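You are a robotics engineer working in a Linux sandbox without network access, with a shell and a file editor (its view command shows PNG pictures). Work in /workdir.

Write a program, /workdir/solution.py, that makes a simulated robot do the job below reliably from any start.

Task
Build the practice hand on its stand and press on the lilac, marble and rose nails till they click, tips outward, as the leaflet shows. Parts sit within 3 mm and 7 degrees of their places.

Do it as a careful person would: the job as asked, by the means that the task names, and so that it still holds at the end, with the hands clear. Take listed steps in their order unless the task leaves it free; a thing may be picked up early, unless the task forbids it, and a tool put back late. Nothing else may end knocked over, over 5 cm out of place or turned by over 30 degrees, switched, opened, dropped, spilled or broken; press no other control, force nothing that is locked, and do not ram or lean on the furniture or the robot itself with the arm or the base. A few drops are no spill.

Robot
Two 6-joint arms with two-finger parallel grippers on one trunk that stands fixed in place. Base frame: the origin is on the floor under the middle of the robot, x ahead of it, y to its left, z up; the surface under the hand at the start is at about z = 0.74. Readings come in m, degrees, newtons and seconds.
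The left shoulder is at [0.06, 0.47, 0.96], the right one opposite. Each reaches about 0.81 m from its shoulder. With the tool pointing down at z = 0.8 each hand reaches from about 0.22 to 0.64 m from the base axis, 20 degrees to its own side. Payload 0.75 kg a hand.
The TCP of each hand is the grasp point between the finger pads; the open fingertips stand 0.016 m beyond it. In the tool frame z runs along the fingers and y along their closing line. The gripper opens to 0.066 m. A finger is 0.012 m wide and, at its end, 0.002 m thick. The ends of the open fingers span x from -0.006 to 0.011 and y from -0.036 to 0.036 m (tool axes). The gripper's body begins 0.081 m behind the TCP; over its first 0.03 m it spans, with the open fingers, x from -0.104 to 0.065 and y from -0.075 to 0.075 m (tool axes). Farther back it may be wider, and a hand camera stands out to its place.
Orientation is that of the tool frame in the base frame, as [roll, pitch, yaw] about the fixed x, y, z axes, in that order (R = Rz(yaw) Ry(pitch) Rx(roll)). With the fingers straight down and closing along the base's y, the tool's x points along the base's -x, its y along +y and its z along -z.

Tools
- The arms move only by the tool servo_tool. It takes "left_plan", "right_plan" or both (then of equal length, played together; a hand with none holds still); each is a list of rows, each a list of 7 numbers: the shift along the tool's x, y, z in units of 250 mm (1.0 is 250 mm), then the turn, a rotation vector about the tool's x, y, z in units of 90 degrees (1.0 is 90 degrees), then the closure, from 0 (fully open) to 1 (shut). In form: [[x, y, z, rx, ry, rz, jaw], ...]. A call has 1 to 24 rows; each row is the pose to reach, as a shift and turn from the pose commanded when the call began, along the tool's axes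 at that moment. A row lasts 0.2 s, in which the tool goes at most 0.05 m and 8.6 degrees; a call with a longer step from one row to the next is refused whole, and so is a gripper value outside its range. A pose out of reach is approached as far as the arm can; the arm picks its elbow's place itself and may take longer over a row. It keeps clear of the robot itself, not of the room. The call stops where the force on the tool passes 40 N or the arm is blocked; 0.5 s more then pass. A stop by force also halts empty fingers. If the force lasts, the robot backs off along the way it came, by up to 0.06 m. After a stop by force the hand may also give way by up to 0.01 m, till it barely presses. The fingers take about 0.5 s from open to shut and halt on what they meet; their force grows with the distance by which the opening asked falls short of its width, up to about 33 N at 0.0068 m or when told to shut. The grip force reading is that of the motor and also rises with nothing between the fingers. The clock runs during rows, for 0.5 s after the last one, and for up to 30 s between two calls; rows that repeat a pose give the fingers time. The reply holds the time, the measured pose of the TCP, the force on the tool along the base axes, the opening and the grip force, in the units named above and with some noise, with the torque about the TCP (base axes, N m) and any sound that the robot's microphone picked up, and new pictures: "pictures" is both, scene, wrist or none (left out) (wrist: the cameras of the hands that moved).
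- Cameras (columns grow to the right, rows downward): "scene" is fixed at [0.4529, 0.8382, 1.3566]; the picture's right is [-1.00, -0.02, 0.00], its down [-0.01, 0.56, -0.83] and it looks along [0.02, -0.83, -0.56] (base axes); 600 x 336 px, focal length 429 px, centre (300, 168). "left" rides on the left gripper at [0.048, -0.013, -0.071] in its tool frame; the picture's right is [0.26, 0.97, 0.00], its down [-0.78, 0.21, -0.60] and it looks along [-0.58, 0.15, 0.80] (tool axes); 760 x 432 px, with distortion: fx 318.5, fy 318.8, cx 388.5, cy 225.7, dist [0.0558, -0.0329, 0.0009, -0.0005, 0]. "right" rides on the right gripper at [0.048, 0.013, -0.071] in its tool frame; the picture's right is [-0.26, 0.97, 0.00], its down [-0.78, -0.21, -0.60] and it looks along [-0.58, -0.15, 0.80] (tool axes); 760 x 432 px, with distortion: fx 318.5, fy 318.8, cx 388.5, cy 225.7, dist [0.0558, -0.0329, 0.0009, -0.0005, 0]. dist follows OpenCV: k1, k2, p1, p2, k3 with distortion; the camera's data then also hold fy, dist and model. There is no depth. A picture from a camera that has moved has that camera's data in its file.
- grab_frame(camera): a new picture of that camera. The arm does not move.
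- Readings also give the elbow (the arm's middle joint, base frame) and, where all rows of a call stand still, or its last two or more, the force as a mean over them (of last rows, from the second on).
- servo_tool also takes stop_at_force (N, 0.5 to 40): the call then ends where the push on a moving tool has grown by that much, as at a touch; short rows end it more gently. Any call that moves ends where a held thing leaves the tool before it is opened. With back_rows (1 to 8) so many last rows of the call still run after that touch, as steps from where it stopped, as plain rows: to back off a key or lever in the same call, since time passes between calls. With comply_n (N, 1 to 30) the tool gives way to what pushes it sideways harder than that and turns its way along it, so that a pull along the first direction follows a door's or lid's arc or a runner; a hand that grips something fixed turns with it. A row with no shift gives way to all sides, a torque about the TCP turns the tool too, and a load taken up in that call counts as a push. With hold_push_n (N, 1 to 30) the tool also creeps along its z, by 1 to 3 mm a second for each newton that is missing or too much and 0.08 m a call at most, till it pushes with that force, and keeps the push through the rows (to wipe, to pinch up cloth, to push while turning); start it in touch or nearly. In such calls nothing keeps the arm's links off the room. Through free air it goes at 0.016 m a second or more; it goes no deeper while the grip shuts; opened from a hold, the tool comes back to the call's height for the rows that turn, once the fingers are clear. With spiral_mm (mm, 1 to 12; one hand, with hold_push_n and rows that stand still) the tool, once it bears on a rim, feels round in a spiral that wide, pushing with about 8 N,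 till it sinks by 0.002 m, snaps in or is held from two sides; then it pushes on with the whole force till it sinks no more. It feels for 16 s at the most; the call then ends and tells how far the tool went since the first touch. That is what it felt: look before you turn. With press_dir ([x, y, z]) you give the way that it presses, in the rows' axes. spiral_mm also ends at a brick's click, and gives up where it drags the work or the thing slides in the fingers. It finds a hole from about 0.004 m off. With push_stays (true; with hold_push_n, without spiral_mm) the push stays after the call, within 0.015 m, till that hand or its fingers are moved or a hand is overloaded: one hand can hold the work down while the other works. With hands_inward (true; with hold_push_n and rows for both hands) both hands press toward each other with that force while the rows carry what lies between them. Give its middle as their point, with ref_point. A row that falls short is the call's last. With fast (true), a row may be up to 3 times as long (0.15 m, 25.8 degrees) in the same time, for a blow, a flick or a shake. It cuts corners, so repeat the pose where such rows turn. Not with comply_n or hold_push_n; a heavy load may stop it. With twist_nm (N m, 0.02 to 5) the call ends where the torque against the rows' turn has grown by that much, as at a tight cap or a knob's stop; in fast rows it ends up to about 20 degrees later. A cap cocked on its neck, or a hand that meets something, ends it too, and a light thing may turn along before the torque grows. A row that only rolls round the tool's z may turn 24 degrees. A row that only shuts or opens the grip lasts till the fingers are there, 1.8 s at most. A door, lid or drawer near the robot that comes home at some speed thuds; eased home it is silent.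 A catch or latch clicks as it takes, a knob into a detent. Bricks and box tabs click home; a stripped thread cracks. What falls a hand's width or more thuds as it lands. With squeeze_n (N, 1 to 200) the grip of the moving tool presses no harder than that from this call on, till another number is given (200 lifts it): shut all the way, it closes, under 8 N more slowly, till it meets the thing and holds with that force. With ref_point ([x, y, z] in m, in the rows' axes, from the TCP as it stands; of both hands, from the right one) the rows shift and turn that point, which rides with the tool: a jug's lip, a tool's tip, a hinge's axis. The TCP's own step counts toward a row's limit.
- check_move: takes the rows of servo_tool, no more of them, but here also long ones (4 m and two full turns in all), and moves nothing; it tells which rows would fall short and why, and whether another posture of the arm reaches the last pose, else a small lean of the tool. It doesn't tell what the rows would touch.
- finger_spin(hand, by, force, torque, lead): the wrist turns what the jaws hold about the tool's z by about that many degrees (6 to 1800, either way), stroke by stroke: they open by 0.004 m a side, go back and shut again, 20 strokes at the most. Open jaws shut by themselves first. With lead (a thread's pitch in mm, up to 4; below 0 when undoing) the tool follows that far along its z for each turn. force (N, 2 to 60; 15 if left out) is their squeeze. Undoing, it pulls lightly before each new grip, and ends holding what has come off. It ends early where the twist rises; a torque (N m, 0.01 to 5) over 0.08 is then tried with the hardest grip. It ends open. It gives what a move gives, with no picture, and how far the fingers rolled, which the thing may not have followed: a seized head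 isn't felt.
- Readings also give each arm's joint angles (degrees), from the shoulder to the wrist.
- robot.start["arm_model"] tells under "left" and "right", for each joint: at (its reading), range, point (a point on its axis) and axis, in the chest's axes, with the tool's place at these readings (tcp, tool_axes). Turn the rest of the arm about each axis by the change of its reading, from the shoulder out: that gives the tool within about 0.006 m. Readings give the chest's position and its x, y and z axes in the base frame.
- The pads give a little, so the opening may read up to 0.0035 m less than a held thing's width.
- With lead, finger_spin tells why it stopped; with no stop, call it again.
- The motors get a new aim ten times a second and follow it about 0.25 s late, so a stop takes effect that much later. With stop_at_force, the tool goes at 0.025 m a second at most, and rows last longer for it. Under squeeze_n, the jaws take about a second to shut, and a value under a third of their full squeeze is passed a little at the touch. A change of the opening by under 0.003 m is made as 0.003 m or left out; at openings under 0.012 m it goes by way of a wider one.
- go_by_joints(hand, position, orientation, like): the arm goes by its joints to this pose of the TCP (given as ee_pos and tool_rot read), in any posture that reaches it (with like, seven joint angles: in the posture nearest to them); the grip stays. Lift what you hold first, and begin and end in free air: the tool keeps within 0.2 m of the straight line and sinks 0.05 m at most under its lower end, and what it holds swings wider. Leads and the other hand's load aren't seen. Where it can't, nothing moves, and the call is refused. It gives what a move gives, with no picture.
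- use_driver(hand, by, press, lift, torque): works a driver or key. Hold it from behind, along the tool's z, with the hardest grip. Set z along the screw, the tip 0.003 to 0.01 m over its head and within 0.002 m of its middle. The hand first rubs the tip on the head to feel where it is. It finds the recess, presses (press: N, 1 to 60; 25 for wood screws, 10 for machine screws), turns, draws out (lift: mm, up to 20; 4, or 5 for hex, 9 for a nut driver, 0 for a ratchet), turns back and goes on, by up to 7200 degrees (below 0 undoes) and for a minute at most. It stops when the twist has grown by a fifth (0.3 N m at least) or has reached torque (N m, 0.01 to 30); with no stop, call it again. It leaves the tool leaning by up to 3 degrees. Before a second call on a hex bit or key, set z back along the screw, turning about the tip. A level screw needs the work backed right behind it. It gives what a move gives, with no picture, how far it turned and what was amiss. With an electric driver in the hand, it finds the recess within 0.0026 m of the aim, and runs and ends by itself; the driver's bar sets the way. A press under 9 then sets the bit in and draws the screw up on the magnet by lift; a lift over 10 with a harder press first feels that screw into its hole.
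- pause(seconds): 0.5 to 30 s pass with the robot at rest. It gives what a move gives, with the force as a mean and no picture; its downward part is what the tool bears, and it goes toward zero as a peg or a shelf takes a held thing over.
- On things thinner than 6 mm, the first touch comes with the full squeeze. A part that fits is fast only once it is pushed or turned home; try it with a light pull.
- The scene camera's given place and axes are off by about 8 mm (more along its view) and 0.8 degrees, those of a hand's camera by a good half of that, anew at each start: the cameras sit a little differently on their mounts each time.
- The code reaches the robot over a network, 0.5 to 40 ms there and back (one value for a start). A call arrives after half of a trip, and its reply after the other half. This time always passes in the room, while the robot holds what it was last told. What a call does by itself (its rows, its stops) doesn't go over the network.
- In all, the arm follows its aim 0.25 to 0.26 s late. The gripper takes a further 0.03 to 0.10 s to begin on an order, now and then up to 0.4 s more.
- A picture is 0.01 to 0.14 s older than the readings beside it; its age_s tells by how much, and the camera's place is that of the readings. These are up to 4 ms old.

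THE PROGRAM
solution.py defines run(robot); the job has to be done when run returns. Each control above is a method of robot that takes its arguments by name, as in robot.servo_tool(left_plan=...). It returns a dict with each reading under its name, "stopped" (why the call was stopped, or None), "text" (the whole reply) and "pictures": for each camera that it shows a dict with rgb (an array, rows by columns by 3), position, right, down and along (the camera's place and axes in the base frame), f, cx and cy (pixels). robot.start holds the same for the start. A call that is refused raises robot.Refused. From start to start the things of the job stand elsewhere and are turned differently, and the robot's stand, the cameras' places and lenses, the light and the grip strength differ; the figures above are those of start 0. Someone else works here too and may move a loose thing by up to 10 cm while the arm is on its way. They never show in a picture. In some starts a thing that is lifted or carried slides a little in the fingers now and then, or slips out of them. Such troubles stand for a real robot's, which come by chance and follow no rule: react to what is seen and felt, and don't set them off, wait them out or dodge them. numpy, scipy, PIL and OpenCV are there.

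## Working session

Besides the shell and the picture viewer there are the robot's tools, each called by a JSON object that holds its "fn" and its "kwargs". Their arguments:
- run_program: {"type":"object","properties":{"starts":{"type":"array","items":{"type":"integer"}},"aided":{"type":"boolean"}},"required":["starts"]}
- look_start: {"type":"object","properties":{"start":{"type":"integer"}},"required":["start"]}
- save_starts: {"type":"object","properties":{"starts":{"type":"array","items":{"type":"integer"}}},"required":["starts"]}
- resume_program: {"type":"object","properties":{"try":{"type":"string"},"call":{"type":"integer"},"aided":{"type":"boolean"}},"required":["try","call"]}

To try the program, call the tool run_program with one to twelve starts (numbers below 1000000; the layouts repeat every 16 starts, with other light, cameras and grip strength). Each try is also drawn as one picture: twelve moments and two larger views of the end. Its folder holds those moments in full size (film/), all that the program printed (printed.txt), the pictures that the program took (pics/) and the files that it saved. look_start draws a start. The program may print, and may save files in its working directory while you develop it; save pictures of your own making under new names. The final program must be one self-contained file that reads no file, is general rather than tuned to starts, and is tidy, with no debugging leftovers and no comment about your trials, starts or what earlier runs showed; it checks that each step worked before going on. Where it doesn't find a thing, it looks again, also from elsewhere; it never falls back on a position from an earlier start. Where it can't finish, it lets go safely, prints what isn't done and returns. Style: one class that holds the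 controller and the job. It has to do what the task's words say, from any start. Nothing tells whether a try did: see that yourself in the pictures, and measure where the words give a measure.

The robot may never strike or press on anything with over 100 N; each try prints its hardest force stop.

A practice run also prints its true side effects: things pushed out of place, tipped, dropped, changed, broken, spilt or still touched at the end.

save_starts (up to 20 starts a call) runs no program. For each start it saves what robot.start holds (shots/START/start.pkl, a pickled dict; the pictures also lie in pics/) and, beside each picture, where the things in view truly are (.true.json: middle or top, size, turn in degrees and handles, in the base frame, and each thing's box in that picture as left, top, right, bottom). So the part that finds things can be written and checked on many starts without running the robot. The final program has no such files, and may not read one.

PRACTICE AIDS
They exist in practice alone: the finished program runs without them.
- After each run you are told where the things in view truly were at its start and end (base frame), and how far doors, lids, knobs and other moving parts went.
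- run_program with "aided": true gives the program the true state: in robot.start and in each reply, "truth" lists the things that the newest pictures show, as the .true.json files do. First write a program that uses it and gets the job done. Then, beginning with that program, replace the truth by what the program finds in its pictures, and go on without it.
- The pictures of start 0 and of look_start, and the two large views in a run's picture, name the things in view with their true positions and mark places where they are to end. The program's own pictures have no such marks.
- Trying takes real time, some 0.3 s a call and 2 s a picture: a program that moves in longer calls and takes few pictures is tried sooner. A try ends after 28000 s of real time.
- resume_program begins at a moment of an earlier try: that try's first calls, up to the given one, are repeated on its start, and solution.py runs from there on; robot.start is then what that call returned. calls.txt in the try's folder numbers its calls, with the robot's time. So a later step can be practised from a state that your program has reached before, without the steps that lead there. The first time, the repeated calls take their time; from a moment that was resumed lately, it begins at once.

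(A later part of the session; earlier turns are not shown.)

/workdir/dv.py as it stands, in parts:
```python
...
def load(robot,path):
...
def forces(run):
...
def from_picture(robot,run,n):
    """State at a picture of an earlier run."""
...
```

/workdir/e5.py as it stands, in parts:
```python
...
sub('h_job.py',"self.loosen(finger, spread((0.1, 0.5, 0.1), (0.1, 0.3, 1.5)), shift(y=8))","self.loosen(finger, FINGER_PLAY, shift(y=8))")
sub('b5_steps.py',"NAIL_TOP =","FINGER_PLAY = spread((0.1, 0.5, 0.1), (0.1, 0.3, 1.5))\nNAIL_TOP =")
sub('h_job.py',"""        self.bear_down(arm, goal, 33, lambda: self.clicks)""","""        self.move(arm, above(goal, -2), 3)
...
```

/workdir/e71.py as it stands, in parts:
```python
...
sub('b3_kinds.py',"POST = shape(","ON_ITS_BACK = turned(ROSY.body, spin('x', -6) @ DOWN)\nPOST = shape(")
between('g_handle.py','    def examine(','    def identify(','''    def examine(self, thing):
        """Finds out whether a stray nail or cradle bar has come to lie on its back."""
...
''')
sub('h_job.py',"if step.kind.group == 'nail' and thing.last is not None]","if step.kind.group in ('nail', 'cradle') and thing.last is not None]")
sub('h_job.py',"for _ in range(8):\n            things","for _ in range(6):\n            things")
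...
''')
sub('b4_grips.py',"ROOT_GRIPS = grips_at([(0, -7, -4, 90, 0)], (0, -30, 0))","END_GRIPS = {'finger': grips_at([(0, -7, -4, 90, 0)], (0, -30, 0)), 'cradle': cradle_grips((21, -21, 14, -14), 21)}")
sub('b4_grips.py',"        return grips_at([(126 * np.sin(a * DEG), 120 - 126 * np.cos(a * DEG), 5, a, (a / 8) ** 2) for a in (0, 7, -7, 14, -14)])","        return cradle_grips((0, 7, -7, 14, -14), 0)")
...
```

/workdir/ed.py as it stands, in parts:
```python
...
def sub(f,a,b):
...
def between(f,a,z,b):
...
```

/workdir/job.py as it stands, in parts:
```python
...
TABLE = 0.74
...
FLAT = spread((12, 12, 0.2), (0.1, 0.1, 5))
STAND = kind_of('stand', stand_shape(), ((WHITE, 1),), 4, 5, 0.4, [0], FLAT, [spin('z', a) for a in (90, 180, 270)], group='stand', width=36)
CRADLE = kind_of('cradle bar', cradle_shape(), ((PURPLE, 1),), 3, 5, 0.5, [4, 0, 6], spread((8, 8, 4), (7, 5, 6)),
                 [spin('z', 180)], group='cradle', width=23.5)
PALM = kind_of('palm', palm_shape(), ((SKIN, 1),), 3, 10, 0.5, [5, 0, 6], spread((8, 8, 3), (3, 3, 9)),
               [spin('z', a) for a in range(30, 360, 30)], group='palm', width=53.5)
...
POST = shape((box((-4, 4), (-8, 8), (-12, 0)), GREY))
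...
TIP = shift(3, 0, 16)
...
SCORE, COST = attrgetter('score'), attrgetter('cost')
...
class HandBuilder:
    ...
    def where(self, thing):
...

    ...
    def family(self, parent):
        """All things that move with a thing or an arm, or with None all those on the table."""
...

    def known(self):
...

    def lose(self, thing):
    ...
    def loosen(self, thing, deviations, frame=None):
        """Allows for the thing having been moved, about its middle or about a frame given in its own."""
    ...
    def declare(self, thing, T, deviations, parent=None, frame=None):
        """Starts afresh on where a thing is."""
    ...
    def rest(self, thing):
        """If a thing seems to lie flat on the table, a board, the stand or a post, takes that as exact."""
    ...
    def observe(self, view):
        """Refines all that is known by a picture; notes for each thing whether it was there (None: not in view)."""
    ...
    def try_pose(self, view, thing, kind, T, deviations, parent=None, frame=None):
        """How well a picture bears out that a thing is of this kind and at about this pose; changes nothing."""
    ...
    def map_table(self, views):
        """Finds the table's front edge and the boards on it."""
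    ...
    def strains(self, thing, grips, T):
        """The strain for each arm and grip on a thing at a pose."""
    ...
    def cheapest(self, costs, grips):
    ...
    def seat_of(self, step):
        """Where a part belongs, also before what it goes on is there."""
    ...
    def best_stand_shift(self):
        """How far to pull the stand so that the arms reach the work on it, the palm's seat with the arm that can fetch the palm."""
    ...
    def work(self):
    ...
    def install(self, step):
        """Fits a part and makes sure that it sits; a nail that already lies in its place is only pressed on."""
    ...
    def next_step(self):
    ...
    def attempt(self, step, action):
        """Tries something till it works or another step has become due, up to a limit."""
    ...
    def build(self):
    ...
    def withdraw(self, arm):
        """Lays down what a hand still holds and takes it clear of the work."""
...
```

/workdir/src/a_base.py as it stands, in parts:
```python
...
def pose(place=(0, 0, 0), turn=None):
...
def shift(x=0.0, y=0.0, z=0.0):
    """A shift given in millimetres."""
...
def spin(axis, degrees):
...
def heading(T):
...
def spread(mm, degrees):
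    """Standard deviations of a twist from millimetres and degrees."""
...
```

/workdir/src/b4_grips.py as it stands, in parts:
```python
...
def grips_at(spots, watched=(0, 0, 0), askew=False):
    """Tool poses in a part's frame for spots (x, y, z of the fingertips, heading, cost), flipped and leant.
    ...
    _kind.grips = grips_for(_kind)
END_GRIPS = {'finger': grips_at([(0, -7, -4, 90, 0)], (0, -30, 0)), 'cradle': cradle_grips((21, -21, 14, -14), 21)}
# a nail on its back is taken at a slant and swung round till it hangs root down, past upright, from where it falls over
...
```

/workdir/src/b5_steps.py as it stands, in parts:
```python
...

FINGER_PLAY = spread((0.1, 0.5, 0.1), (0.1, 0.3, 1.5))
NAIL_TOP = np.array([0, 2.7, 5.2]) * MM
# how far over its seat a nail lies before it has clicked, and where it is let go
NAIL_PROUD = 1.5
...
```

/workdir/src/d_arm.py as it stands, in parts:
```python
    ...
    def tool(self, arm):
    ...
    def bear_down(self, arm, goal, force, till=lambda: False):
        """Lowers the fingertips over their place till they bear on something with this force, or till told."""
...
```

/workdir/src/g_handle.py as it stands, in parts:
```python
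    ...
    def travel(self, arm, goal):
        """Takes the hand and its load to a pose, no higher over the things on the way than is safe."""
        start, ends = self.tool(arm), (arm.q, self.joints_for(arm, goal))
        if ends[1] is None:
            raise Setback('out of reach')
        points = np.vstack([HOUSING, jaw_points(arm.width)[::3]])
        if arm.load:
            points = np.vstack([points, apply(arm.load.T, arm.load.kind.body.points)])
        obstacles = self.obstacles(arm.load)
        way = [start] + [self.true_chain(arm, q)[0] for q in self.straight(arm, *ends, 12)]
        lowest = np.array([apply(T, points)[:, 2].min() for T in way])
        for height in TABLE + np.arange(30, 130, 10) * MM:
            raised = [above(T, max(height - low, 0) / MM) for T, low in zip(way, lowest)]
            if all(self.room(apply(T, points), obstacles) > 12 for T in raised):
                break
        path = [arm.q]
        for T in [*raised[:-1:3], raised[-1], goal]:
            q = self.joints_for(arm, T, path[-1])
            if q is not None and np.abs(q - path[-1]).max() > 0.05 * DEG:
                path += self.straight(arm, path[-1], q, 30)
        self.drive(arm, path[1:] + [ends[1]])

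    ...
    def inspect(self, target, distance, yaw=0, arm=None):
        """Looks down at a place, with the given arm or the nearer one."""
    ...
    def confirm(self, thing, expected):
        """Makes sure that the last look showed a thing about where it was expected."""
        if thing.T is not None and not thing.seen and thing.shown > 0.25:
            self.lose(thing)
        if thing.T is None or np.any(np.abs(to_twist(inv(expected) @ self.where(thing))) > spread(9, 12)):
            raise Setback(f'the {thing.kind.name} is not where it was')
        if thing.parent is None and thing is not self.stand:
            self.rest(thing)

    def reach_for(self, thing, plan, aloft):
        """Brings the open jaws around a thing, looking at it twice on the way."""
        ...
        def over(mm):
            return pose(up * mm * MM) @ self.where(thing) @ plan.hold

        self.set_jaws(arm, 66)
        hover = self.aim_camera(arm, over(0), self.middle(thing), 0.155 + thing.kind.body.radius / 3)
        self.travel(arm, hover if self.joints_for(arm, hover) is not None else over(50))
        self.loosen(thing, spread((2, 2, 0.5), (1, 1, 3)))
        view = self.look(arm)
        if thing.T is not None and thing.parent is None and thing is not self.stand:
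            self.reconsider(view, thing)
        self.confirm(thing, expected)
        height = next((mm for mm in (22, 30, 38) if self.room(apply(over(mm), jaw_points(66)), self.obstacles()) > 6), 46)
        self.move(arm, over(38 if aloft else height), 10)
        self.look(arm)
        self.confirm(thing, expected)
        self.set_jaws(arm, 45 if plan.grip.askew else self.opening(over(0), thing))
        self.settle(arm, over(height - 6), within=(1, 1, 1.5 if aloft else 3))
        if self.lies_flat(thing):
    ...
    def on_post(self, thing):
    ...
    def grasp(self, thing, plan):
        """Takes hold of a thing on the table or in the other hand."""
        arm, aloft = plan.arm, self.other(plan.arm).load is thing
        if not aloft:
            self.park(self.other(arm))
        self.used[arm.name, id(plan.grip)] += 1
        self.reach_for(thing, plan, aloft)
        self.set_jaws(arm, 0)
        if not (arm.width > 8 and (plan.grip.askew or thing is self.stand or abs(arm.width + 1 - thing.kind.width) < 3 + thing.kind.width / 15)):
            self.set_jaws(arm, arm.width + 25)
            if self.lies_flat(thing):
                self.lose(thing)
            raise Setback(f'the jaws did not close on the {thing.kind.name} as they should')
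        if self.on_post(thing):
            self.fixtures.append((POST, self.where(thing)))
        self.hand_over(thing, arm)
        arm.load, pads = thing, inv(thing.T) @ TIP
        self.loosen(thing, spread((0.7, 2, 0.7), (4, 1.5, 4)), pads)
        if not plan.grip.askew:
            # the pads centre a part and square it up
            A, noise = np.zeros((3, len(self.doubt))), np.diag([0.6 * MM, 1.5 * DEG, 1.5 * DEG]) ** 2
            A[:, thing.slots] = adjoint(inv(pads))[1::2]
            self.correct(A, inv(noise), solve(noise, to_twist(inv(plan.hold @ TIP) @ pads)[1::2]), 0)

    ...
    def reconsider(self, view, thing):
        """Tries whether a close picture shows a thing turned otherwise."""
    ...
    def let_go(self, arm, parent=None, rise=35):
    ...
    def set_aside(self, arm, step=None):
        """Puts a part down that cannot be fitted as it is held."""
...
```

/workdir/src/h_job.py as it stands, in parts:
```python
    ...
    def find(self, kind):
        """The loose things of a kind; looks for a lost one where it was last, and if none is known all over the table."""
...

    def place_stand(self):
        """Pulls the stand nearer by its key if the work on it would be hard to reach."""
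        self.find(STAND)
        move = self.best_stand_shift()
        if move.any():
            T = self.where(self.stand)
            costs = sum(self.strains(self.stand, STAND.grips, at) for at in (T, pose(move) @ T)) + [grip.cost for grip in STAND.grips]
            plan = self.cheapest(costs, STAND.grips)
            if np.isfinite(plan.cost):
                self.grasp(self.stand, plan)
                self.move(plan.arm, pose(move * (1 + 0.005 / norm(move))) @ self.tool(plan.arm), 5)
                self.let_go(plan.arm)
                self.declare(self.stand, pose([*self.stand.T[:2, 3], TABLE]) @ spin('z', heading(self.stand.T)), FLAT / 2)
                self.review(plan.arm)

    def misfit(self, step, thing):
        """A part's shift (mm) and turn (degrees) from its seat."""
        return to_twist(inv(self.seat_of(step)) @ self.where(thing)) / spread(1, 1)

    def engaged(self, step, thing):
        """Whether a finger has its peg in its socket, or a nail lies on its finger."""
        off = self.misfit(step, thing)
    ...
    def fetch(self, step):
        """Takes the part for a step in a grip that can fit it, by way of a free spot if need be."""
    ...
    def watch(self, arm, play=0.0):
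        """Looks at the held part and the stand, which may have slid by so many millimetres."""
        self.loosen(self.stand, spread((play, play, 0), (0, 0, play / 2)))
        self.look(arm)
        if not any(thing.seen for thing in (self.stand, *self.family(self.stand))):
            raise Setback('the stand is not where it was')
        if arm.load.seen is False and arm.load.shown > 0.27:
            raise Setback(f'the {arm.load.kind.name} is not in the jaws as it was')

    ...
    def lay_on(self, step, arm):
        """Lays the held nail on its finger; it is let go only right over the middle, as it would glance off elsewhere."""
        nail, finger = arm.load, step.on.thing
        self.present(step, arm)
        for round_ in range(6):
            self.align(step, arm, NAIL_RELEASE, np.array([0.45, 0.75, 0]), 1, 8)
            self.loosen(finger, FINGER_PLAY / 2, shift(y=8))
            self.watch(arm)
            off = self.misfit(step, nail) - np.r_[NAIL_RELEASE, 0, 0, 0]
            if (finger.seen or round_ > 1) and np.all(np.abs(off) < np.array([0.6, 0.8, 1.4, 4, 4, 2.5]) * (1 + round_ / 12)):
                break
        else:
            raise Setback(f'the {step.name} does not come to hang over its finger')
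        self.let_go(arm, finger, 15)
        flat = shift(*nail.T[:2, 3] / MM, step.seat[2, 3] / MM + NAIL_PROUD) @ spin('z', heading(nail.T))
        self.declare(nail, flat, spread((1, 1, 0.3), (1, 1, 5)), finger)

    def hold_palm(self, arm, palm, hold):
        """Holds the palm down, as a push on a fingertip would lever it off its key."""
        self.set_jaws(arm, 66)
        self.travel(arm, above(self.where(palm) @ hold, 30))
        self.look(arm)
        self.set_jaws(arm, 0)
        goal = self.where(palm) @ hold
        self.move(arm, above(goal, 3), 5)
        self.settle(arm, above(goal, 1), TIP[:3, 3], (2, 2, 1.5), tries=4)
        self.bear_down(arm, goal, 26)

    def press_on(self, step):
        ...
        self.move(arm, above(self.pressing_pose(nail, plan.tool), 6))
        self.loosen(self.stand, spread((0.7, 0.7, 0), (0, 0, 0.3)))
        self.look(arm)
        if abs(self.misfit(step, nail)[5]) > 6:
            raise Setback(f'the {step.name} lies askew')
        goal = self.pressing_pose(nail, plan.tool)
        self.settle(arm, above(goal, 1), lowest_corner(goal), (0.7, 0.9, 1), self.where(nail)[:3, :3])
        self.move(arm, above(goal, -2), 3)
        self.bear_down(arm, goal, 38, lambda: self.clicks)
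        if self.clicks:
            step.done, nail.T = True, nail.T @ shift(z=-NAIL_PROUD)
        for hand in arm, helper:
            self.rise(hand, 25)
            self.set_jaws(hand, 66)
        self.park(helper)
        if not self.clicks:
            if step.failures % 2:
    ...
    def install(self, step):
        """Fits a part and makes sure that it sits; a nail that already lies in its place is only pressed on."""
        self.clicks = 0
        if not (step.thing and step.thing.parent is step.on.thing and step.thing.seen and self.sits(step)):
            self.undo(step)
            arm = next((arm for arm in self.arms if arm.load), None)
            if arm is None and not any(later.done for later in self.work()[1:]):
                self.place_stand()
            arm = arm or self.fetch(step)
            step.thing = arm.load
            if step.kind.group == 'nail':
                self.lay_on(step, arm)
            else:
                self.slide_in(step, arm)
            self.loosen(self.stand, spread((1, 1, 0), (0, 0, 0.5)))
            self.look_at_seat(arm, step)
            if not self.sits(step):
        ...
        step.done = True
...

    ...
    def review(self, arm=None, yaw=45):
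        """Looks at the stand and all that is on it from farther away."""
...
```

```bash
cd /workdir && rm -rf src_v10 && cp -r src src_v10 && python3 - <<'E'
from ed import *
# A
sub('h_job.py','''        """Pulls the stand nearer by its key if the work on it would be hard to reach."""''','''        """Pulls the stand nearer, by its key or the fitted cradle bar, if the work on it would be hard to reach."""''')
sub('h_job.py','''            T = self.where(self.stand)
            costs = sum(self.strains(self.stand, STAND.grips, at) for at in (T, pose(move) @ T)) + [grip.cost for grip in STAND.grips]
            plan = self.cheapest(costs, STAND.grips)
''','''            T, cradle = self.where(self.stand), self.steps['cradle bar']
            grips = STAND.grips + [Bag(T=cradle.seat @ grip.T, cost=grip.cost + 25, askew=False) for grip in CRADLE.grips if cradle.done]
            costs = sum(self.strains(self.stand, grips, at) for at in (T, pose(move) @ T)) + [grip.cost for grip in grips]
            plan = self.cheapest(costs, grips)
''')
# B
sub('b5_steps.py','''FINGER_PLAY = spread((0.1, 0.5, 0.1), (0.1, 0.3, 1.5))
''','''# how a finger may move in its socket, and how it may when jaws have brushed it
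FINGER_PLAY = spread((0.1, 0.5, 0.1), (0.1, 0.3, 1.5))
FINGER_PULL = spread((0.1, 4, 0.1), (0.1, 0.3, 1.5))
''')
sub('h_job.py','''        self.let_go(arm, finger, 15)
''','''        self.let_go(arm, finger, 15)
        self.loosen(finger, FINGER_PULL, shift(y=8))
''')
sub('g_handle.py','''        if thing.T is not None and thing.parent is None and thing is not self.stand:
            self.reconsider(view, thing)''','''        if thing.T is not None and thing.parent is None and thing is not self.stand and thing.shown > 0.8:
            self.reconsider(view, thing)''')
# C
sub('h_job.py','''    def hold_palm(self''','''    def look_on_finger(self, step):
        """Looks whether a nail that has gone missing lies on the finger that it was meant for."""
        finger, play = step.on.thing, spread((2, 3, 1), (3, 3, 10))
        for yaw in 20, -50:
            nail = next((thing for thing in self.things if thing.kind is step.kind and thing.T is None), None)
            if nail is None:
                return
            self.loosen(finger, FINGER_PULL, shift(y=8))
            view = self.inspect(self.seat_of(step)[:3, 3], 0.2, yaw)
            if view and nail.T is None and finger.T is not None:
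                poses = [step.seat @ shift(z=NAIL_PROUD) @ spin('z', turn) for turn in range(0, 360, 30)]
                best = max((self.try_pose(view, nail, nail.kind, T, play, finger) for T in poses), key=SCORE)
                if best.score > 0.6:
                    self.declare(nail, best.fitted, play / 2, finger)
                    self.observe(view)
                    step.thing, nail.last = nail, None

    def hold_palm(self''')
sub('h_job.py','''        self.clicks = 0
        if not (step.thing and''','''        self.clicks = 0
        if step.kind.group == 'nail' and step.failures:
            self.look_on_finger(step)
        if not (step.thing and''')
# D
sub('h_job.py','''                self.rest(thing)
        self.map_table(views)''','''                self.rest(thing)
        self.fixtures += [(POST, self.where(thing)) for thing in self.known() if self.on_post(thing)]
        self.map_table(views)''')
# E
sub('g_handle.py','np.arange(30, 130, 10)','np.arange(40, 130, 10)')
sub('g_handle.py','obstacles) > 12 for T in raised','obstacles) > 20 for T in raised')
# F
sub('h_job.py','self.bear_down(arm, goal, 38,','self.bear_down(arm, goal, 37,')
E
./build.sh; cat src/d_arm.py
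```

```text
    # ------------------------------------------------------------ arm model

    def make_arm(self, name, side):
        start = self.robot.start
        model = start['arm_model'][name]
        chest = np.array(start['chest position'])
        axes = np.array(model['axis'])[JOINTS]
        tool = Rotation.from_matrix(np.array(model['tool_axes']).T).as_matrix()
        camera = Rotation.from_matrix(np.array([[0.2564 * side, 0.9666, 0], [-0.7757, 0.2058 * side, -0.5967],
                                                [-0.5765, 0.1529 * side, 0.8026]]).T).as_matrix()
        return Bag(name=name, side=side, at=np.array(model['at'])[JOINTS] * DEG,
                   limits=np.array(model['range'])[JOINTS] * DEG, points=np.array(model['point'])[JOINTS] + chest,
                   axes=axes / norm(axes, axis=1)[:, None], tool=pose(model['tcp'] + chest, tool),
                   mount=pose((0.0483, -0.0126 * side, -0.0708), camera), errors=np.zeros(len(ARM_SPREAD)),
                   q=None, aim=None, jaw=0.0, push=0, load=None, tint=None)

    def chain(self, arm, q):
        """The tool's pose as it is read at these joint angles, and its Jacobian in the base frame."""
        T, axes, points = np.eye(4), [], []
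        for axis, point, angle in zip(arm.axes, arm.points, q - arm.at):
            axes.append(T[:3, :3] @ axis)
            points.append(apply(T, point))
            R = rotation(axis * angle)
            T = T @ pose(point - R @ point, R)
        T = T @ arm.tool
        axes = np.array(axes)
        return T, np.vstack([np.cross(axes, T[:3, 3] - np.array(points)).T, axes.T])

    def leverage(self, T, J):
        """How far each joint lifts the weight of the hand."""
        return J[2] + np.cross(J[3:].T, -0.12 * T[:3, 2])[:, 2]

    def error_basis(self, T, J):
        """How joint offsets, a tool offset, sag and local play move the true tool, as twists in its own frame."""
        own = np.kron(np.eye(2), T[:3, :3].T) @ J
        return np.c_[own, np.eye(6), (own * self.leverage(T, J))[:, [1, 2, 4]], np.eye(6), np.zeros((6, 6))]

    def true_chain(self, arm, q):
        T, J = self.chain(arm, q)
        return T @ from_twist(self.error_basis(T, J) @ arm.errors), J

    def tool(self, arm):
        return self.true_chain(arm, arm.q)[0]

    def miss(self, T, goal):
        return np.r_[goal[:3, 3] - T[:3, 3], Rotation.from_matrix(goal[:3, :3] @ T[:3, :3].T).as_rotvec()]

    def joints_for(self, arm, goal, seed=None):
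        """Joint angles that bring the true tool to the goal, or None."""
        wrist = apply(goal, WRIST) - arm.points[1]
        if norm(wrist) > REACH + 0.012:
            return None
        q = seed
        if q is None:
            bearing = np.arctan2(wrist[1], wrist[0])
            bend = np.arccos(min(norm(wrist) / 0.606, 0.99))
            q = np.array([-arm.side * bearing, np.pi / 2 - bend, 2 * bend, 0, np.pi / 2 - bend, 0])
            q[5] = to_twist(inv(self.chain(arm, q)[0]) @ goal)[5] * np.sign(arm.axes[5] @ arm.tool[:3, 2])
        for _ in range(25):
            T, J = self.true_chain(arm, q)
            error = self.miss(T, goal)
            if norm(error) < 2e-5:
                break
            step = solve(J.T @ J + 1e-5 * np.eye(6), J.T @ error)
            q = q + step * min(1, 0.4 / np.abs(step).max())
        else:
            return None
        if seed is None:
            q[5] = (q[5] + np.pi) % (2 * np.pi) - np.pi
        inside = np.all((q > arm.limits[:, 0] + 4 * DEG) & (q < arm.limits[:, 1] - 4 * DEG))
        return q if inside and q[2] > 14 * DEG and q[4] > 10 * DEG else None

    def dead_band(self, arm, q):
        """Middle and half width of the range of (command - angle) within which friction holds each joint."""
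        lever = -self.leverage(*self.chain(arm, q))
        middle = np.array([0, -0.03 - 2.95 * lever[1], -1.1 * lever[2], 0, 0, 0])
        half = np.array([0.13, 0.45 + 1.42 * lever[1], 0.45, 0.2, 0.25, 0.15])
        return middle * DEG, half * DEG

    # ------------------------------------------------------------ arm motion

    def take_readings(self, reply):
        self.reply = reply
        self.clicks += any(line.startswith('heard') and ('snap' in line or 'click' in line) for line in reply['text'].splitlines())
        for arm in self.arms:
            read = pose(reply[arm.name + '_ee_pos'],
                        Rotation.from_euler('xyz', reply[arm.name + '_tool_rot'], degrees=True).as_matrix())
            q = np.array(reply[arm.name + '_joint angles'])[JOINTS] * DEG
            T, J = self.chain(arm, q)
            weight = spread(0.1, 0.04) ** -2
            q += solve(J.T * weight @ J + np.eye(6) / (0.05 * DEG) ** 2, J.T * weight @ self.miss(T, read))
            if arm.q is not None:
                self.forget_play(arm, np.exp(-norm(q - arm.q) / (40 * DEG)))
            arm.q = q
            arm.width = reply[arm.name + '_gripper_width'] / MM
            if arm.aim is None:
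                arm.aim = arm.q + self.dead_band(arm, arm.q)[0]

    def send(self, arm, aims, **options):
        """Commands joint angles, one row each."""
        back = inv(self.chain(arm, arm.aim)[0])
        scale = np.repeat([0.25, np.pi / 2], 3)
        rows = [[*map(float, to_twist(back @ self.chain(arm, q)[0]) / scale), float(arm.jaw)] for q in aims]
        try:
            reply = self.robot.servo_tool(**{arm.name + '_plan': rows}, **options)
        except self.robot.Refused as refusal:
            raise Setback(f'a move was refused: {refusal}') from refusal
        self.take_readings(reply)
        arm.aim = arm.q if reply['stopped'] or 'out of reach' in reply['text'] else aims[-1]
        if arm.load and arm.jaw == 1 and (arm.width < 2 or 'left the tool' in (reply['stopped'] or '')):
            thing, arm.load = arm.load, None
            self.lose(thing)
            raise Setback(f'the {thing.kind.name} slipped out')
        if reply['stopped']:
            raise Setback(f'the {arm.name} hand was stopped')
        return reply

    def drive(self, arm, path):
        """Runs through joint angles, adding to each command what friction takes from it; notes if it then bears on something."""
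        self.relax(arm)
        before, way = arm.q, np.zeros(6)
        offset = arm.aim - arm.q - self.dead_band(arm, arm.q)[0]
        moved = np.abs(np.array(path) - arm.q).max(0) > 0.01 * DEG
        aims = []
        for q in path:
            way = np.where(np.abs(q - before) > 0.01 * DEG, np.sign(q - before), way)
            middle, half = self.dead_band(arm, q)
            if not aims:
                aims.append(arm.q + self.dead_band(arm, arm.q)[0] + offset + 0.8 * way * half)
            aims.append(q + middle + offset + way * half)
            before = q
        aims += [aims[-1]] * 2 + [before + middle + offset]
        aims = self.short_steps(arm, aims)
        while len(aims) > 24:
            self.send(arm, aims[:20])
            aims = aims[20:]
        push = self.send(arm, aims)[arm.name + '_ft_force'][2]
        if push > TOUCH:
            arm.push = push
        else:
            arm.aim = np.where(moved, arm.q + self.dead_band(arm, arm.q)[0], arm.aim)

    def short_steps(self, arm, aims):
        """Splits rows that would go farther than a row may."""
        rows, last = [], arm.aim
        for q in aims:
            step = self.miss(self.chain(arm, last)[0], self.chain(arm, q)[0])
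            n = int(max(norm(step[:3]) / 0.046, norm(step[3:]) / (8 * DEG))) + 1
            rows += [last + (q - last) * k / n for k in range(1, n + 1)]
            last = q
        return rows

    def straight(self, arm, q0, q1, step):
        """Joint angles along a straight line of the tool, in steps of so many millimetres."""
        T0, T1 = self.true_chain(arm, q0)[0], self.true_chain(arm, q1)[0]
        n = int(max(norm(T1[:3, 3] - T0[:3, 3]) / (step * MM), np.abs(q1 - q0).max() / (7 * DEG))) + 1
        path = []
        for share in np.arange(1, n) / n:
            q = q0 + (q1 - q0) * share
            T = self.true_chain(arm, q)[0]
            T[:3, 3] = T0[:3, 3] + (T1[:3, 3] - T0[:3, 3]) * share
            exact = self.joints_for(arm, T, q)
            path.append(q if exact is None else exact)
        return path + [q1]

    def move(self, arm, goal, step=6):
        """Moves the true tool straight to a pose."""
        q = self.joints_for(arm, goal, arm.q)
        if q is None:
            raise Setback('out of reach')
        self.drive(arm, self.straight(arm, arm.q, q, step))

    def settle(self, arm, goal, point=(0, 0, 0), within=(0.5, 0.5, 1.0), frame=np.eye(3), tries=12):
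        """Brings a point that rides with the tool to its place, to so many millimetres along the frame's axes.

        It goes no lower than where it touches something, and tells how far that is above the place (mm).
        """
        weight = 1 / spread(within, 1.5)
        turn = np.kron(np.eye(2), frame.T)
        raised = 0
        for _ in range(tries):
            if arm.push:
                self.relax(arm)
                raised = max(raised, (apply(self.tool(arm), point) - apply(goal, point))[2] / MM + 0.3)
            T, J = self.true_chain(arm, arm.q)
            error = self.miss(T, goal)
            error[:3] = apply(above(goal, raised), point) - apply(T, point)
            error = weight * (turn @ error)
            if np.abs(error).max() < 1:
                break
            J[:3] += np.cross(J[3:].T, T[:3, :3] @ point).T
            J = weight[:, None] * (turn @ J)
            options = []
            for count in range(1, 7):
                for chosen in map(list, combinations(range(6), count)):
                    step = np.zeros(6)
                    step[chosen] = np.linalg.lstsq(J[:, chosen], error, rcond=None)[0]
                    options.append((norm(error - J @ step) ** 2 + norm(J[:, chosen] * JITTER[chosen]) ** 2, step))
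            left, step = min(options, key=lambda option: option[0])
            if left > 0.9 * error @ error and np.abs(error).max() < 1.6:
                break
            self.drive(arm, [arm.q + step / max(1, np.abs(step).max() / (6 * DEG))])
        if norm(apply(above(goal, raised), point) - apply(self.tool(arm), point)) > 6 * MM:
            raise Setback(f'the {arm.name} hand does not get to its place')
        return raised

    def press(self, arm, goal, point, force):
        """Bears down by so many newtons more with a point that rides with the tool, keeping it over its place."""
        T, J = self.true_chain(arm, arm.q)
        level = self.joints_for(arm, above(goal, (apply(T, point) - apply(goal, point))[2] / MM), arm.q)
        step = np.zeros(6) if level is None else 0.5 * (level - arm.q)
        kick = 0.5 * self.dead_band(arm, arm.q)[1] * np.sign(step) * (np.abs(step) > 0.05 * DEG)
        step += J.T @ np.r_[0, 0, -1, np.cross(T[:3, :3] @ point, (0, 0, -1))] * force / STIFFNESS
        reply = self.send(arm, [arm.aim + step * k / 3 + kick for k in (1, 2, 3, 3, 3)] + [arm.aim + step])
        arm.push = max(reply[arm.name + '_ft_force'][2], 1)

    def bear_down(self, arm, goal, force, till=lambda: False):
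        """Lowers the fingertips over their place till they bear on something with this force, or till told."""
        point = lowest_corner(goal)
        for _ in range(6 + force // 3):
            if arm.push > force - 1.5 or till():
                break
            if (apply(goal, point) - apply(self.tool(arm), point))[2] > 8 * MM:
                raise Setback(f'the {arm.name} hand finds nothing to press on')
            self.press(arm, goal, point, np.clip(0.7 * (force - arm.push), 2, 3 if arm.push < 4 else 6))

    def relax(self, arm):
        """Takes a push off without moving."""
        if arm.push:
            arm.push, step = 0, arm.q + self.dead_band(arm, arm.q)[0] - arm.aim
            self.send(arm, self.short_steps(arm, [arm.aim + step * k / 4 for k in (1, 2, 3, 4)]))

    def set_jaws(self, arm, width):
        """Opens the jaws to so many millimetres; 0 grips."""
        jaw = float(np.clip(1 - width / 66, 0, 1))
        if jaw != arm.jaw:
            arm.jaw = jaw
            self.send(arm, [arm.aim], squeeze_n=200)
            if width == 0 or arm.width < min(width, 66) - 4:
                self.send(arm, [arm.aim] * 2)
            if 10 < arm.width < min(width, 66) - 4:
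                # jaws that are wedged between things would lift them
                self.set_jaws(arm, arm.width - 4)

    def slacken(self, arm, force):
        """Squeezes with no more than this force till the jaws are set anew."""
        self.send(arm, [arm.aim] * 4, squeeze_n=force)

    def release(self, arm, width):
        """Opens from a slack grip, as the pads would flick a light part away from a hard one."""
        arm.load = None
        with suppress(Setback):
            self.slacken(arm, 2)
        self.set_jaws(arm, width)
```

```bash
cd /workdir && python3 - <<'E'
import pickle
for p in ['073_start98/palm','073_start2059/ring_nail_held','073_start97/little_nail_held']:
    print(p,pickle.load(open('runs/'+p+'.ck','rb'))[0])
E
cat > solution.py <<'E'
import sys; sys.path.insert(0,'/workdir')
from dv import *
def run(robot):
    b=load(robot,'073_start98/palm')
    try: b.build()
    except LookupError as e: print(e)
    for arm in b.arms: b.withdraw(arm)
    print([s.name for s in b.work() if not s.done])
E
```

```text
073_start98/palm 79
073_start2059/ring_nail_held 470
073_start97/little_nail_held 679
```

```bash
cd /workdir && cat > solution.py <<'E'
import sys,os; sys.path.insert(0,'/workdir')
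from dv import *
def run(robot):
    s=int(os.getcwd().split('start')[1])
    if s==98:
        b=load(robot,'073_start98/palm');last='index finger'
    elif s==2059:
        b=from_picture(robot,'073_start2059',482);last='ring nail';b.steps['ring nail'].thing=None
    else:
        b=from_picture(robot,'073_start97',701);last='thumb nail';b.steps['little nail'].thing=None
    b.fixtures += [(POST, b.where(t)) for t in b.known() if b.on_post(t)]
    try:
        while not b.steps[last].done:
            step=b.next_step();b.attempt(step,lambda:b.install(step))
        if s==97: b.build()
    except LookupError as e: print(e)
    for arm in b.arms: b.withdraw(arm)
    print([s.name for s in b.work() if not s.done])
E
```

```text
(no output)
```

{"fn": "resume_program", "kwargs": {"try": "073_start98", "call": 79}}

```text
start 98: the program ran to its end; ended at 668 s after 200 calls; force stops 0; side effects: none; picture: runs/074_start98/film.png
truly, at the start (base frame, m): hand stand middle [0.55, 0.071, 0.759], turned -92.0 degrees; purple cradle bar middle [0.384, 0.28, 0.753], turned -105.0 degrees; practice palm middle [0.539, 0.275, 0.758], turned 76.0 degrees; long practice finger middle [0.517, -0.045, 0.748], turned 148.0 degrees; practice thumb middle [0.546, -0.13, 0.755], turned -90.0 degrees; medium practice finger middle [0.537, -0.17, 0.754], turned -90.0 degrees; short practice finger middle [0.652, -0.221, 0.748], turned 4.0 degrees; medium practice finger middle [0.524, -0.209, 0.754], turned -77.0 degrees; marble nail middle [0.422, -0.09, 0.76], turned -90.0 degrees; lilac nail middle [0.422, -0.13, 0.76], turned -90.0 degrees; rose nail middle [0.422, -0.17, 0.76], turned -90.0 degrees; marble nail middle [0.422, -0.21, 0.76],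 turned -90.0 degrees; lilac nail middle [0.422, -0.25, 0.76], turned -90.0 degrees; finger board middle [0.495, -0.17, 0.749], turned -90.0 degrees
truly, at the end (base frame, m): hand stand middle [0.614, 0.078, 0.759], turned -93.0 degrees; purple cradle bar middle [0.441, 0.116, 0.75], turned -95.0 degrees; practice palm middle [0.517, 0.304, 0.758], turned 60.0 degrees; long practice finger middle [0.517, -0.045, 0.748], turned 148.0 degrees; short practice finger middle [0.652, -0.221, 0.748], turned 4.0 degrees; marble nail middle [0.422, -0.09, 0.76], turned -90.0 degrees; lilac nail middle [0.422, -0.13, 0.76], turned -90.0 degrees; rose nail middle [0.422, -0.17, 0.76], turned -90.0 degrees; marble nail middle [0.422, -0.21, 0.76], turned -90.0 degrees; lilac nail middle [0.422, -0.25, 0.76], turned -90.0 degrees; palm board middle [0.52, 0.303, 0.743], turned -108.0 degrees; finger board middle [0.495, -0.17, 0.749], turned -90.0 degrees
palm: the stand is not where it was
palm: the stand is not where it was
palm: the stand is not where it was
palm: the stand is not where it was
palm: the stand is not where it was
palm: the stand is not where it was
palm: the stand is not where it was
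palm: the stand is not where it was
palm: the stand is not where it was
palm: the stand is not where it was
palm: the stand is not where it was
palm: the stand is not where it was
the palm could not be put in place
['palm', 'middle finger', 'index finger', 'ring finger', 'little finger', 'thumb', 'middle nail', 'ring nail', 'index nail', 'little nail', 'thumb nail']
```

{"fn": "resume_program", "kwargs": {"try": "073_start2059", "call": 482}}

```text
start 2059: the program ran to its end; ended at 1110 s after 44 calls; force stops 0; side effects: none; picture: runs/075_start2059/film.png
truly, at the start (base frame, m): hand stand middle [0.519, 0.012, 0.759], turned -95.0 degrees; purple cradle bar middle [0.327, 0.221, 0.756], turned 72.0 degrees; practice palm middle [0.487, 0.257, 0.758], turned 125.0 degrees; long practice finger middle [0.583, -0.231, 0.748], turned -30.0 degrees; practice thumb middle [0.473, -0.125, 0.755], turned -72.0 degrees; medium practice finger middle [0.487, -0.22, 0.754], turned -90.0 degrees; short practice finger middle [0.495, -0.26, 0.754], turned -90.0 degrees; medium practice finger middle [0.461, -0.34, 0.751], turned -125.0 degrees; marble nail middle [0.372, -0.14, 0.76], turned -90.0 degrees; lilac nail middle [0.372, -0.18, 0.76], turned -90.0 degrees; rose nail middle [0.372, -0.22, 0.76], turned -90.0 degrees; marble nail middle [0.372, -0.26, 0.76], turned -90.0 degrees; lilac nail middle [0.372, -0.3, 0.76], turned -90.0 degrees; palm board middle [0.413, 0.238, 0.743], turned -81.0 degrees; finger board middle [0.445, -0.22, 0.749], turned -90.0 degrees; leaflet middle [0.768, 0.011, 0.873], turned -97.0 degrees
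truly, at the end (base frame, m): hand stand middle [0.464, 0.04, 0.759], turned -95.0 degrees; purple cradle bar middle [0.399, 0.056, 0.76], turned -95.0 degrees; practice palm middle [0.492, 0.042, 0.776], turned -95.0 degrees; long practice finger middle [0.393, 0.043, 0.775], turned -89.0 degrees; practice thumb middle [0.457, -0.011, 0.775], turned -44.0 degrees; medium practice finger middle [0.403, 0.015, 0.775], turned -75.0 degrees; short practice finger middle [0.417, 0.094, 0.775], turned -116.0 degrees; medium practice finger middle [0.398, 0.071, 0.775], turned -102.0 degrees; marble nail middle [0.346, 0.042, 0.78], turned -90.0 degrees; lilac nail middle [0.372, -0.18, 0.76], turned -90.0 degrees; rose nail middle [0.372, -0.22, 0.76], turned -90.0 degrees; marble nail middle [0.357, 0.079, 0.78], turned -100.0 degrees; lilac nail middle [0.372, -0.3, 0.76], turned -90.0 degrees; palm board middle [0.413, 0.238, 0.743], turned -81.0 degrees; finger board middle [0.445, -0.22, 0.749], turned -90.0 degrees
['index nail', 'little nail', 'thumb nail']
```

{"fn": "resume_program", "kwargs": {"try": "073_start97", "call": 701}}

```text
start 97: the program ran to its end; ended at 1834 s after 177 calls; force stops 1, the hardest at 40 N; side effects: none; picture: runs/076_start97/film.png
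truly, at the start (base frame, m): hand stand middle [0.483, 0.049, 0.759], turned -92.0 degrees; purple cradle bar middle [0.336, 0.3, 0.755], turned -45.0 degrees; practice palm middle [0.515, 0.258, 0.758], turned -154.0 degrees; long practice finger middle [0.585, -0.119, 0.748], turned 170.0 degrees; practice thumb middle [0.496, -0.13, 0.755], turned -90.0 degrees; medium practice finger middle [0.487, -0.17, 0.754], turned -90.0 degrees; short practice finger middle [0.495, -0.21, 0.754], turned -90.0 degrees; medium practice finger middle [0.47, -0.302, 0.748], turned 121.0 degrees; marble nail middle [0.372, -0.09, 0.76], turned -90.0 degrees; lilac nail middle [0.372, -0.13, 0.76], turned -90.0 degrees; rose nail middle [0.372, -0.17, 0.76], turned -90.0 degrees; marble nail middle [0.372, -0.21, 0.76], turned -90.0 degrees; lilac nail middle [0.372, -0.25, 0.76], turned -90.0 degrees; finger board middle [0.445, -0.17, 0.749], turned -90.0 degrees; palm board middle [0.46, 0.275, 0.743], turned -90.0 degrees; leaflet middle [0.765, 0.123, 0.873], turned -78.0 degrees
truly, at the end (base frame, m): hand stand middle [0.483, 0.049, 0.759], turned -92.0 degrees; purple cradle bar middle [0.417, 0.061, 0.76], turned -92.0 degrees; practice palm middle [0.51, 0.053, 0.776], turned -92.0 degrees; long practice finger middle [0.412, 0.048, 0.775], turned -86.0 degrees; practice thumb middle [0.478, -0.003, 0.775], turned -40.0 degrees; medium practice finger middle [0.423, 0.02, 0.775], turned -72.0 degrees; short practice finger middle [0.434, 0.1, 0.775], turned -113.0 degrees; medium practice finger middle [0.417, 0.076, 0.775], turned -99.0 degrees; marble nail middle [0.365, 0.044, 0.78], turned -85.0 degrees; lilac nail middle [0.383, 0.007, 0.78], turned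 -72.0 degrees; rose nail middle [0.457, -0.029, 0.78], turned -38.0 degrees; marble nail middle [0.376, 0.083, 0.78], turned -98.0 degrees; lilac nail middle [0.403, 0.113, 0.781], turned -112.0 degrees; palm board middle [0.46, 0.275, 0.743], turned -90.0 degrees; finger board middle [0.445, -0.17, 0.749], turned -90.0 degrees
little nail: the lilac nail is not where it was
thumb nail: the right hand was stopped
[]
```

```bash
cd /workdir && python3 lg.py 074_start98 79 135 all | cut -c1-170 | head -50; python3 - <<'E'
from dv import *
for c in forces('074_start98'):
    if 'place_stand' in c.who: print(c.n,c.arm,c.who[-3:],(c.tool@TIP)[:3,3]*1e3,np.array(c.f),c.w)
E
```

```text
##### 074_start98
  79    0s == palm failures 0
  79    1s shift [-135.   35.    0.]
  79    2s grasp stand left cost 33 lean 40 at [641.1  63.1 740. ]
  81    5s   look l stan:0.85/0.9 crad:0.75/0.8 shor:0.65/1.5
  83    8s   look l stan:0.68/0.3 crad:0.60/0.4 long:0.56/0.4 medi:0.70/0.4 medi:0.43/0.2 shor:0.70/1.3 thum:0.70/0.6
  89   13s   width 23.900000000000002 [ 1.2  0.1 -0.6  0.1 -1.7 -0.1]
  91   21s let_go
  94   24s review
  96   28s   look l stan:0.03/0.9 crad:0.56/1.0 palm:0.84/0.9 long:0.72/0.8 medi:0.76/0.4 shor:0.80/1.2 thum:0.77/0.8
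  96   28s grasp palm left cost 5 lean 24 at [535.5 266.6 745.9]
  98   31s   look l crad:0.79/0.2 palm:0.85/1.0
 100   34s   look l palm:0.86/0.8
 110   41s   width 55.0 [-0.   0.1  0.4 -0.1  0.   0. ]
 110   42s present
 112   44s   look l palm:0.87/0.2
 115   54s   look l stan:0.19/0.2 palm:0.87/0.3  | off [ 1.5  0.6 37.7  0.5 -0.6  0.2]
 115   54s   !! in present the stand is not where it was
 115   54s recover
 116   55s review
 119   62s   look l stan:0.00/0.4 crad:0.70/0.3 palm:0.85/0.3
 119   62s == palm failures 1
 119   62s present
 121   66s   look l stan:0.00/0.4 crad:0.74/0.3 palm:0.84/0.3
 124   73s   look l stan:0.17/0.2 long:0.38/0.1 palm:0.87/0.3  | off [-0.4  0.1 35.1 -0.   0.1  0.2]
 124   73s   !! in present the stand is not where it was
 124   73s recover
 125   75s review
 128   82s   look l stan:0.00/0.4 crad:0.74/0.3 palm:0.82/0.3
 128   82s == palm failures 2
 128   82s present
 130   86s   look l stan:0.00/0.4 crad:0.71/0.3 palm:0.83/0.3
 133   93s   look l stan:0.17/0.2 palm:0.87/0.3  | off [-0.   0.  36.9 -0.1  0.1 -0.1]
 133   93s   !! in present the stand is not where it was
 133   93s recover
 134   95s set_aside
 134   96s put_down [470.7 321.  753.7]
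80 left ['reach_for', 'travel', 'drive'] [627.5 152.5 806.8] [-9.8  3.3 -1.3] 65.5
81 left ['reach_for', 'look', 'snap'] [627.5 152.5 807.1] [-8.5  1.8 -0.8] 65.5
82 left ['reach_for', 'move', 'drive'] [566.6  61.  776.6] [10.1 -5.8 -1.8] 65.5
83 left ['reach_for', 'look', 'snap'] [566.5  61.1 776.7] [ 9.3 -4.7 -3. ] 65.5
84 left ['grasp', 'reach_for', 'set_jaws'] [566.4  60.4 777.1] [-0.3 -0.2 -0.7] 49.7
85 left ['reach_for', 'settle', 'drive'] [567.6  60.8 773.1] [-5.   2.4 -0.4] 49.7
86 left ['reach_for', 'move', 'drive'] [569.2  59.  762.6] [-4.3  2.1 -0.8] 49.7
87 left ['reach_for', 'settle', 'drive'] [568.   61.6 757.9] [ 4.  -1.7  0.3] 49.7
88 left ['place_stand', 'grasp', 'set_jaws'] [568.5  61.6 758. ] [ 4.5 -2.5  0.1] 23.900000000000002
89 left ['place_stand', 'grasp', 'set_jaws'] [568.5  61.6 758. ] [ 4.  -1.5  0.2] 23.900000000000002
90 left ['place_stand', 'move', 'drive'] [475.8  84.3 755. ] [ 8.9 -5.  -5.2] 24.2
91 left ['place_stand', 'move', 'drive'] [427.6  98.5 755.1] [-0.4  0.1 -1.7] 24.2
92 left ['let_go', 'release', 'slacken'] [427.5  98.5 755.2] [-2.5  1.6 -1.5] 24.799999999999997
93 left ['let_go', 'release', 'set_jaws'] [427.8  97.9 755.9] [ 4.  -1.2 -1.2] 65.5
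94 left ['rise', 'move', 'drive'] [427.7  98.  790.4] [-2.3  0.7 -1.1] 65.5
95 left ['inspect', 'travel', 'drive'] [432.4 125.4 886.2] [-6.   6.1 -2.6] 65.5
96 left ['inspect', 'look', 'snap'] [432.5 125.3 886.4] [-6.4  5.1 -2. ] 65.5
```

View /workdir/runs/074_start98/film.png

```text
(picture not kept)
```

```bash
cd /workdir && python3 lg.py 073_start98 28 80 mid | cut -c1-130
```

```text
##### 073_start98
  29  149s edge 0.314 stand -2,-4,-0|0|t0/0  cradle -2,-3,-0|-1|t6/8  palm -2,-3,-1|-0|t0/0  long f -2,-4,2|-55|t1/90  medium -4,-
  29  149s == cradle bar failures 0
  29  151s shift [-45.  20.   0.]
  29  151s grasp stand left cost 3 lean 32 at [547.9  66.6 739.9]
  32  163s   look l
  34  169s   look l
  34  169s   !! in grasp the stand is not where it was
  34  169s recover
  35  170s review
  38  180s   look l
  38  180s == cradle bar failures 1
  38  182s shift [-135.   35.    0.]
  38  184s grasp cradle bar left cost 9 lean 41 at [381.3 277.5 742.4]
  41  196s   look l
  43  202s   look l
  49  208s   width 23.900000000000002 [-0.4 -0.  -0.7  0.1 -0.6 -0. ]
  49  208s present
  51  215s   look l
  54  230s   look l | off [-3.4  3.7 29.6 -0.5 -0.1 -0. ]
  56  238s   look l | off [ 1.  -1.8 10.5 -0.4 -0.1 -0.2]
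  64  252s   aligned  | off [ 0.2 -0.4 10.6  1.5  1.6 -0.8]
  65  254s   aligned  | off [ 0.1 -0.2  6.4 -0.2 -0.1  0.1]
  67  264s   look l | off [ 0.5  0.7  1.  -0.1 -0.   0.2]
  74  280s   look l | off [ 0.2 -0.1  0.7  0.2 -0.2  0.1]
  74  280s let_go
  79  288s   look l | off [ 0.2  0.8 -0.2  2.3 -0.1  0. ]
  79  288s == DONE cradle bar [ 0.1  0.4  0.   0.7 -0.1  0.1]
  79  288s == palm failures 0
  79  289s shift [-135.   35.    0.]
  79  291s   !! in fetch the palm cannot be gripped as it lies
  79  291s recover
  80  294s review
```

```bash
cd /workdir && python3 - <<'E'
from ed import *
between('h_job.py','    def place_stand(self):','    def misfit','''    def place_stand(self):
        """Pulls the stand nearer, by its key or a bare peg, if the work on it would be hard to reach."""
        self.find(STAND)
        move, T = self.best_stand_shift(), self.where(self.stand)
        if not move.any():
            return
        grips = STAND.grips + ([] if self.steps['cradle bar'].done else PEG_GRIPS)
        costs = sum(self.strains(self.stand, grips, at) for at in (T, pose(move) @ T)) + [grip.cost for grip in grips]
        plan = self.cheapest(costs + [[20 * bool(arm.load)] for arm in self.arms], grips)
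        if np.isinf(plan.cost):
            return
        if plan.arm.load:
            self.set_aside(plan.arm)
            return self.place_stand()
        self.grasp(self.stand, plan)
        self.move(plan.arm, pose(move * (1 + 0.005 / norm(move))) @ self.tool(plan.arm), 5)
        self.let_go(plan.arm)
        self.declare(self.stand, pose([*self.stand.T[:2, 3], TABLE]) @ spin('z', heading(self.stand.T)), FLAT / 2)
        self.review(plan.arm)

''')
sub('b4_grips.py','''END_GRIPS = {''','''PEG_GRIPS = grips_at([(20, -70.2, 12.8, 90 + a, 25 + abs(a) / 2) for a in (0, 20, -20)], (20, -70, 13))
END_GRIPS = {''')
sub('g_handle.py','if not (arm.width > 8 and','if not (arm.width > 4 and')
sub('h_job.py','''            arm = next((arm for arm in self.arms if arm.load), None)
            if arm is None and not any(later.done for later in self.work()[1:]):
                self.place_stand()
            arm = arm or self.fetch(step)
''','''            if step.kind is CRADLE and not self.family(self.stand) or step.kind is PALM and not (self.left.load or self.right.load):
                self.place_stand()
            arm = next((arm for arm in self.arms if arm.load), None) or self.fetch(step)
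''')
sub('h_job.py','''            if not any(thing.seen for thing in (self.stand, *self.family(self.stand))):
                self.lose(self.stand)
        self.find(STAND)''','''            if not self.stand.seen and (self.stand.shown > 0.6 or not any(thing.seen for thing in self.family(self.stand))):
                self.lose(self.stand)
        self.find(STAND)''')
E
./build.sh; cat > solution.py <<'E'
import sys,os; sys.path.insert(0,'/workdir')
from dv import *
def run(robot):
    b=from_picture(robot,'073_start98',38)
    b.fixtures += [(POST, b.where(t)) for t in b.known() if b.on_post(t)]
    b.review()
    try:
        while not b.steps['index finger'].done:
            step=b.next_step();b.attempt(step,lambda:b.install(step))
    except LookupError as e: print(e)
    for arm in b.arms: b.withdraw(arm)
    print([s.name for s in b.work() if not s.done])
E
```

```text
(no output)
```

{"fn": "resume_program", "kwargs": {"try": "073_start98", "call": 38}}

```text
start 98: the program ran to its end; ended at 657 s after 245 calls; force stops 0; side effects: none; picture: runs/077_start98/film.png
truly, at the start (base frame, m): hand stand middle [0.55, 0.071, 0.759], turned -92.0 degrees; purple cradle bar middle [0.384, 0.28, 0.753], turned -105.0 degrees; practice palm middle [0.539, 0.275, 0.758], turned 76.0 degrees; long practice finger middle [0.517, -0.045, 0.748], turned 148.0 degrees; practice thumb middle [0.546, -0.13, 0.755], turned -90.0 degrees; medium practice finger middle [0.537, -0.17, 0.754], turned -90.0 degrees; short practice finger middle [0.652, -0.221, 0.748], turned 4.0 degrees; medium practice finger middle [0.524, -0.209, 0.754], turned -77.0 degrees; marble nail middle [0.422, -0.09, 0.76], turned -90.0 degrees; lilac nail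 middle [0.422, -0.13, 0.76], turned -90.0 degrees; rose nail middle [0.422, -0.17, 0.76], turned -90.0 degrees; marble nail middle [0.422, -0.21, 0.76], turned -90.0 degrees; lilac nail middle [0.422, -0.25, 0.76], turned -90.0 degrees; finger board middle [0.495, -0.17, 0.749], turned -90.0 degrees
truly, at the end (base frame, m): hand stand middle [0.515, 0.098, 0.759], turned -99.0 degrees; purple cradle bar middle [0.452, 0.119, 0.76], turned -99.0 degrees; practice palm middle [0.543, 0.098, 0.776], turned -100.0 degrees; long practice finger middle [0.445, 0.105, 0.775], turned -92.0 degrees; practice thumb middle [0.546, -0.13, 0.755], turned -90.0 degrees; medium practice finger middle [0.453, 0.075, 0.775], turned -76.0 degrees; short practice finger middle [0.652, -0.221, 0.748], turned 4.0 degrees; marble nail middle [0.421, -0.091, 0.76], turned -90.0 degrees; lilac nail middle [0.421, -0.131, 0.76], turned -90.0 degrees; rose nail middle [0.421, -0.171, 0.76], turned -90.0 degrees; marble nail middle [0.421, -0.211, 0.76], turned -90.0 degrees; lilac nail middle [0.421, -0.251, 0.76], turned -90.0 degrees; palm board middle [0.52, 0.303, 0.743], turned -108.0 degrees; finger board middle [0.495, -0.171, 0.749], turned -90.0 degrees
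cradle bar: the stand slipped out
middle finger: the long finger is not where it was
index finger: the index finger does not sit in its place
['ring finger', 'little finger', 'thumb', 'middle nail', 'ring nail', 'index nail', 'little nail', 'thumb nail']
```

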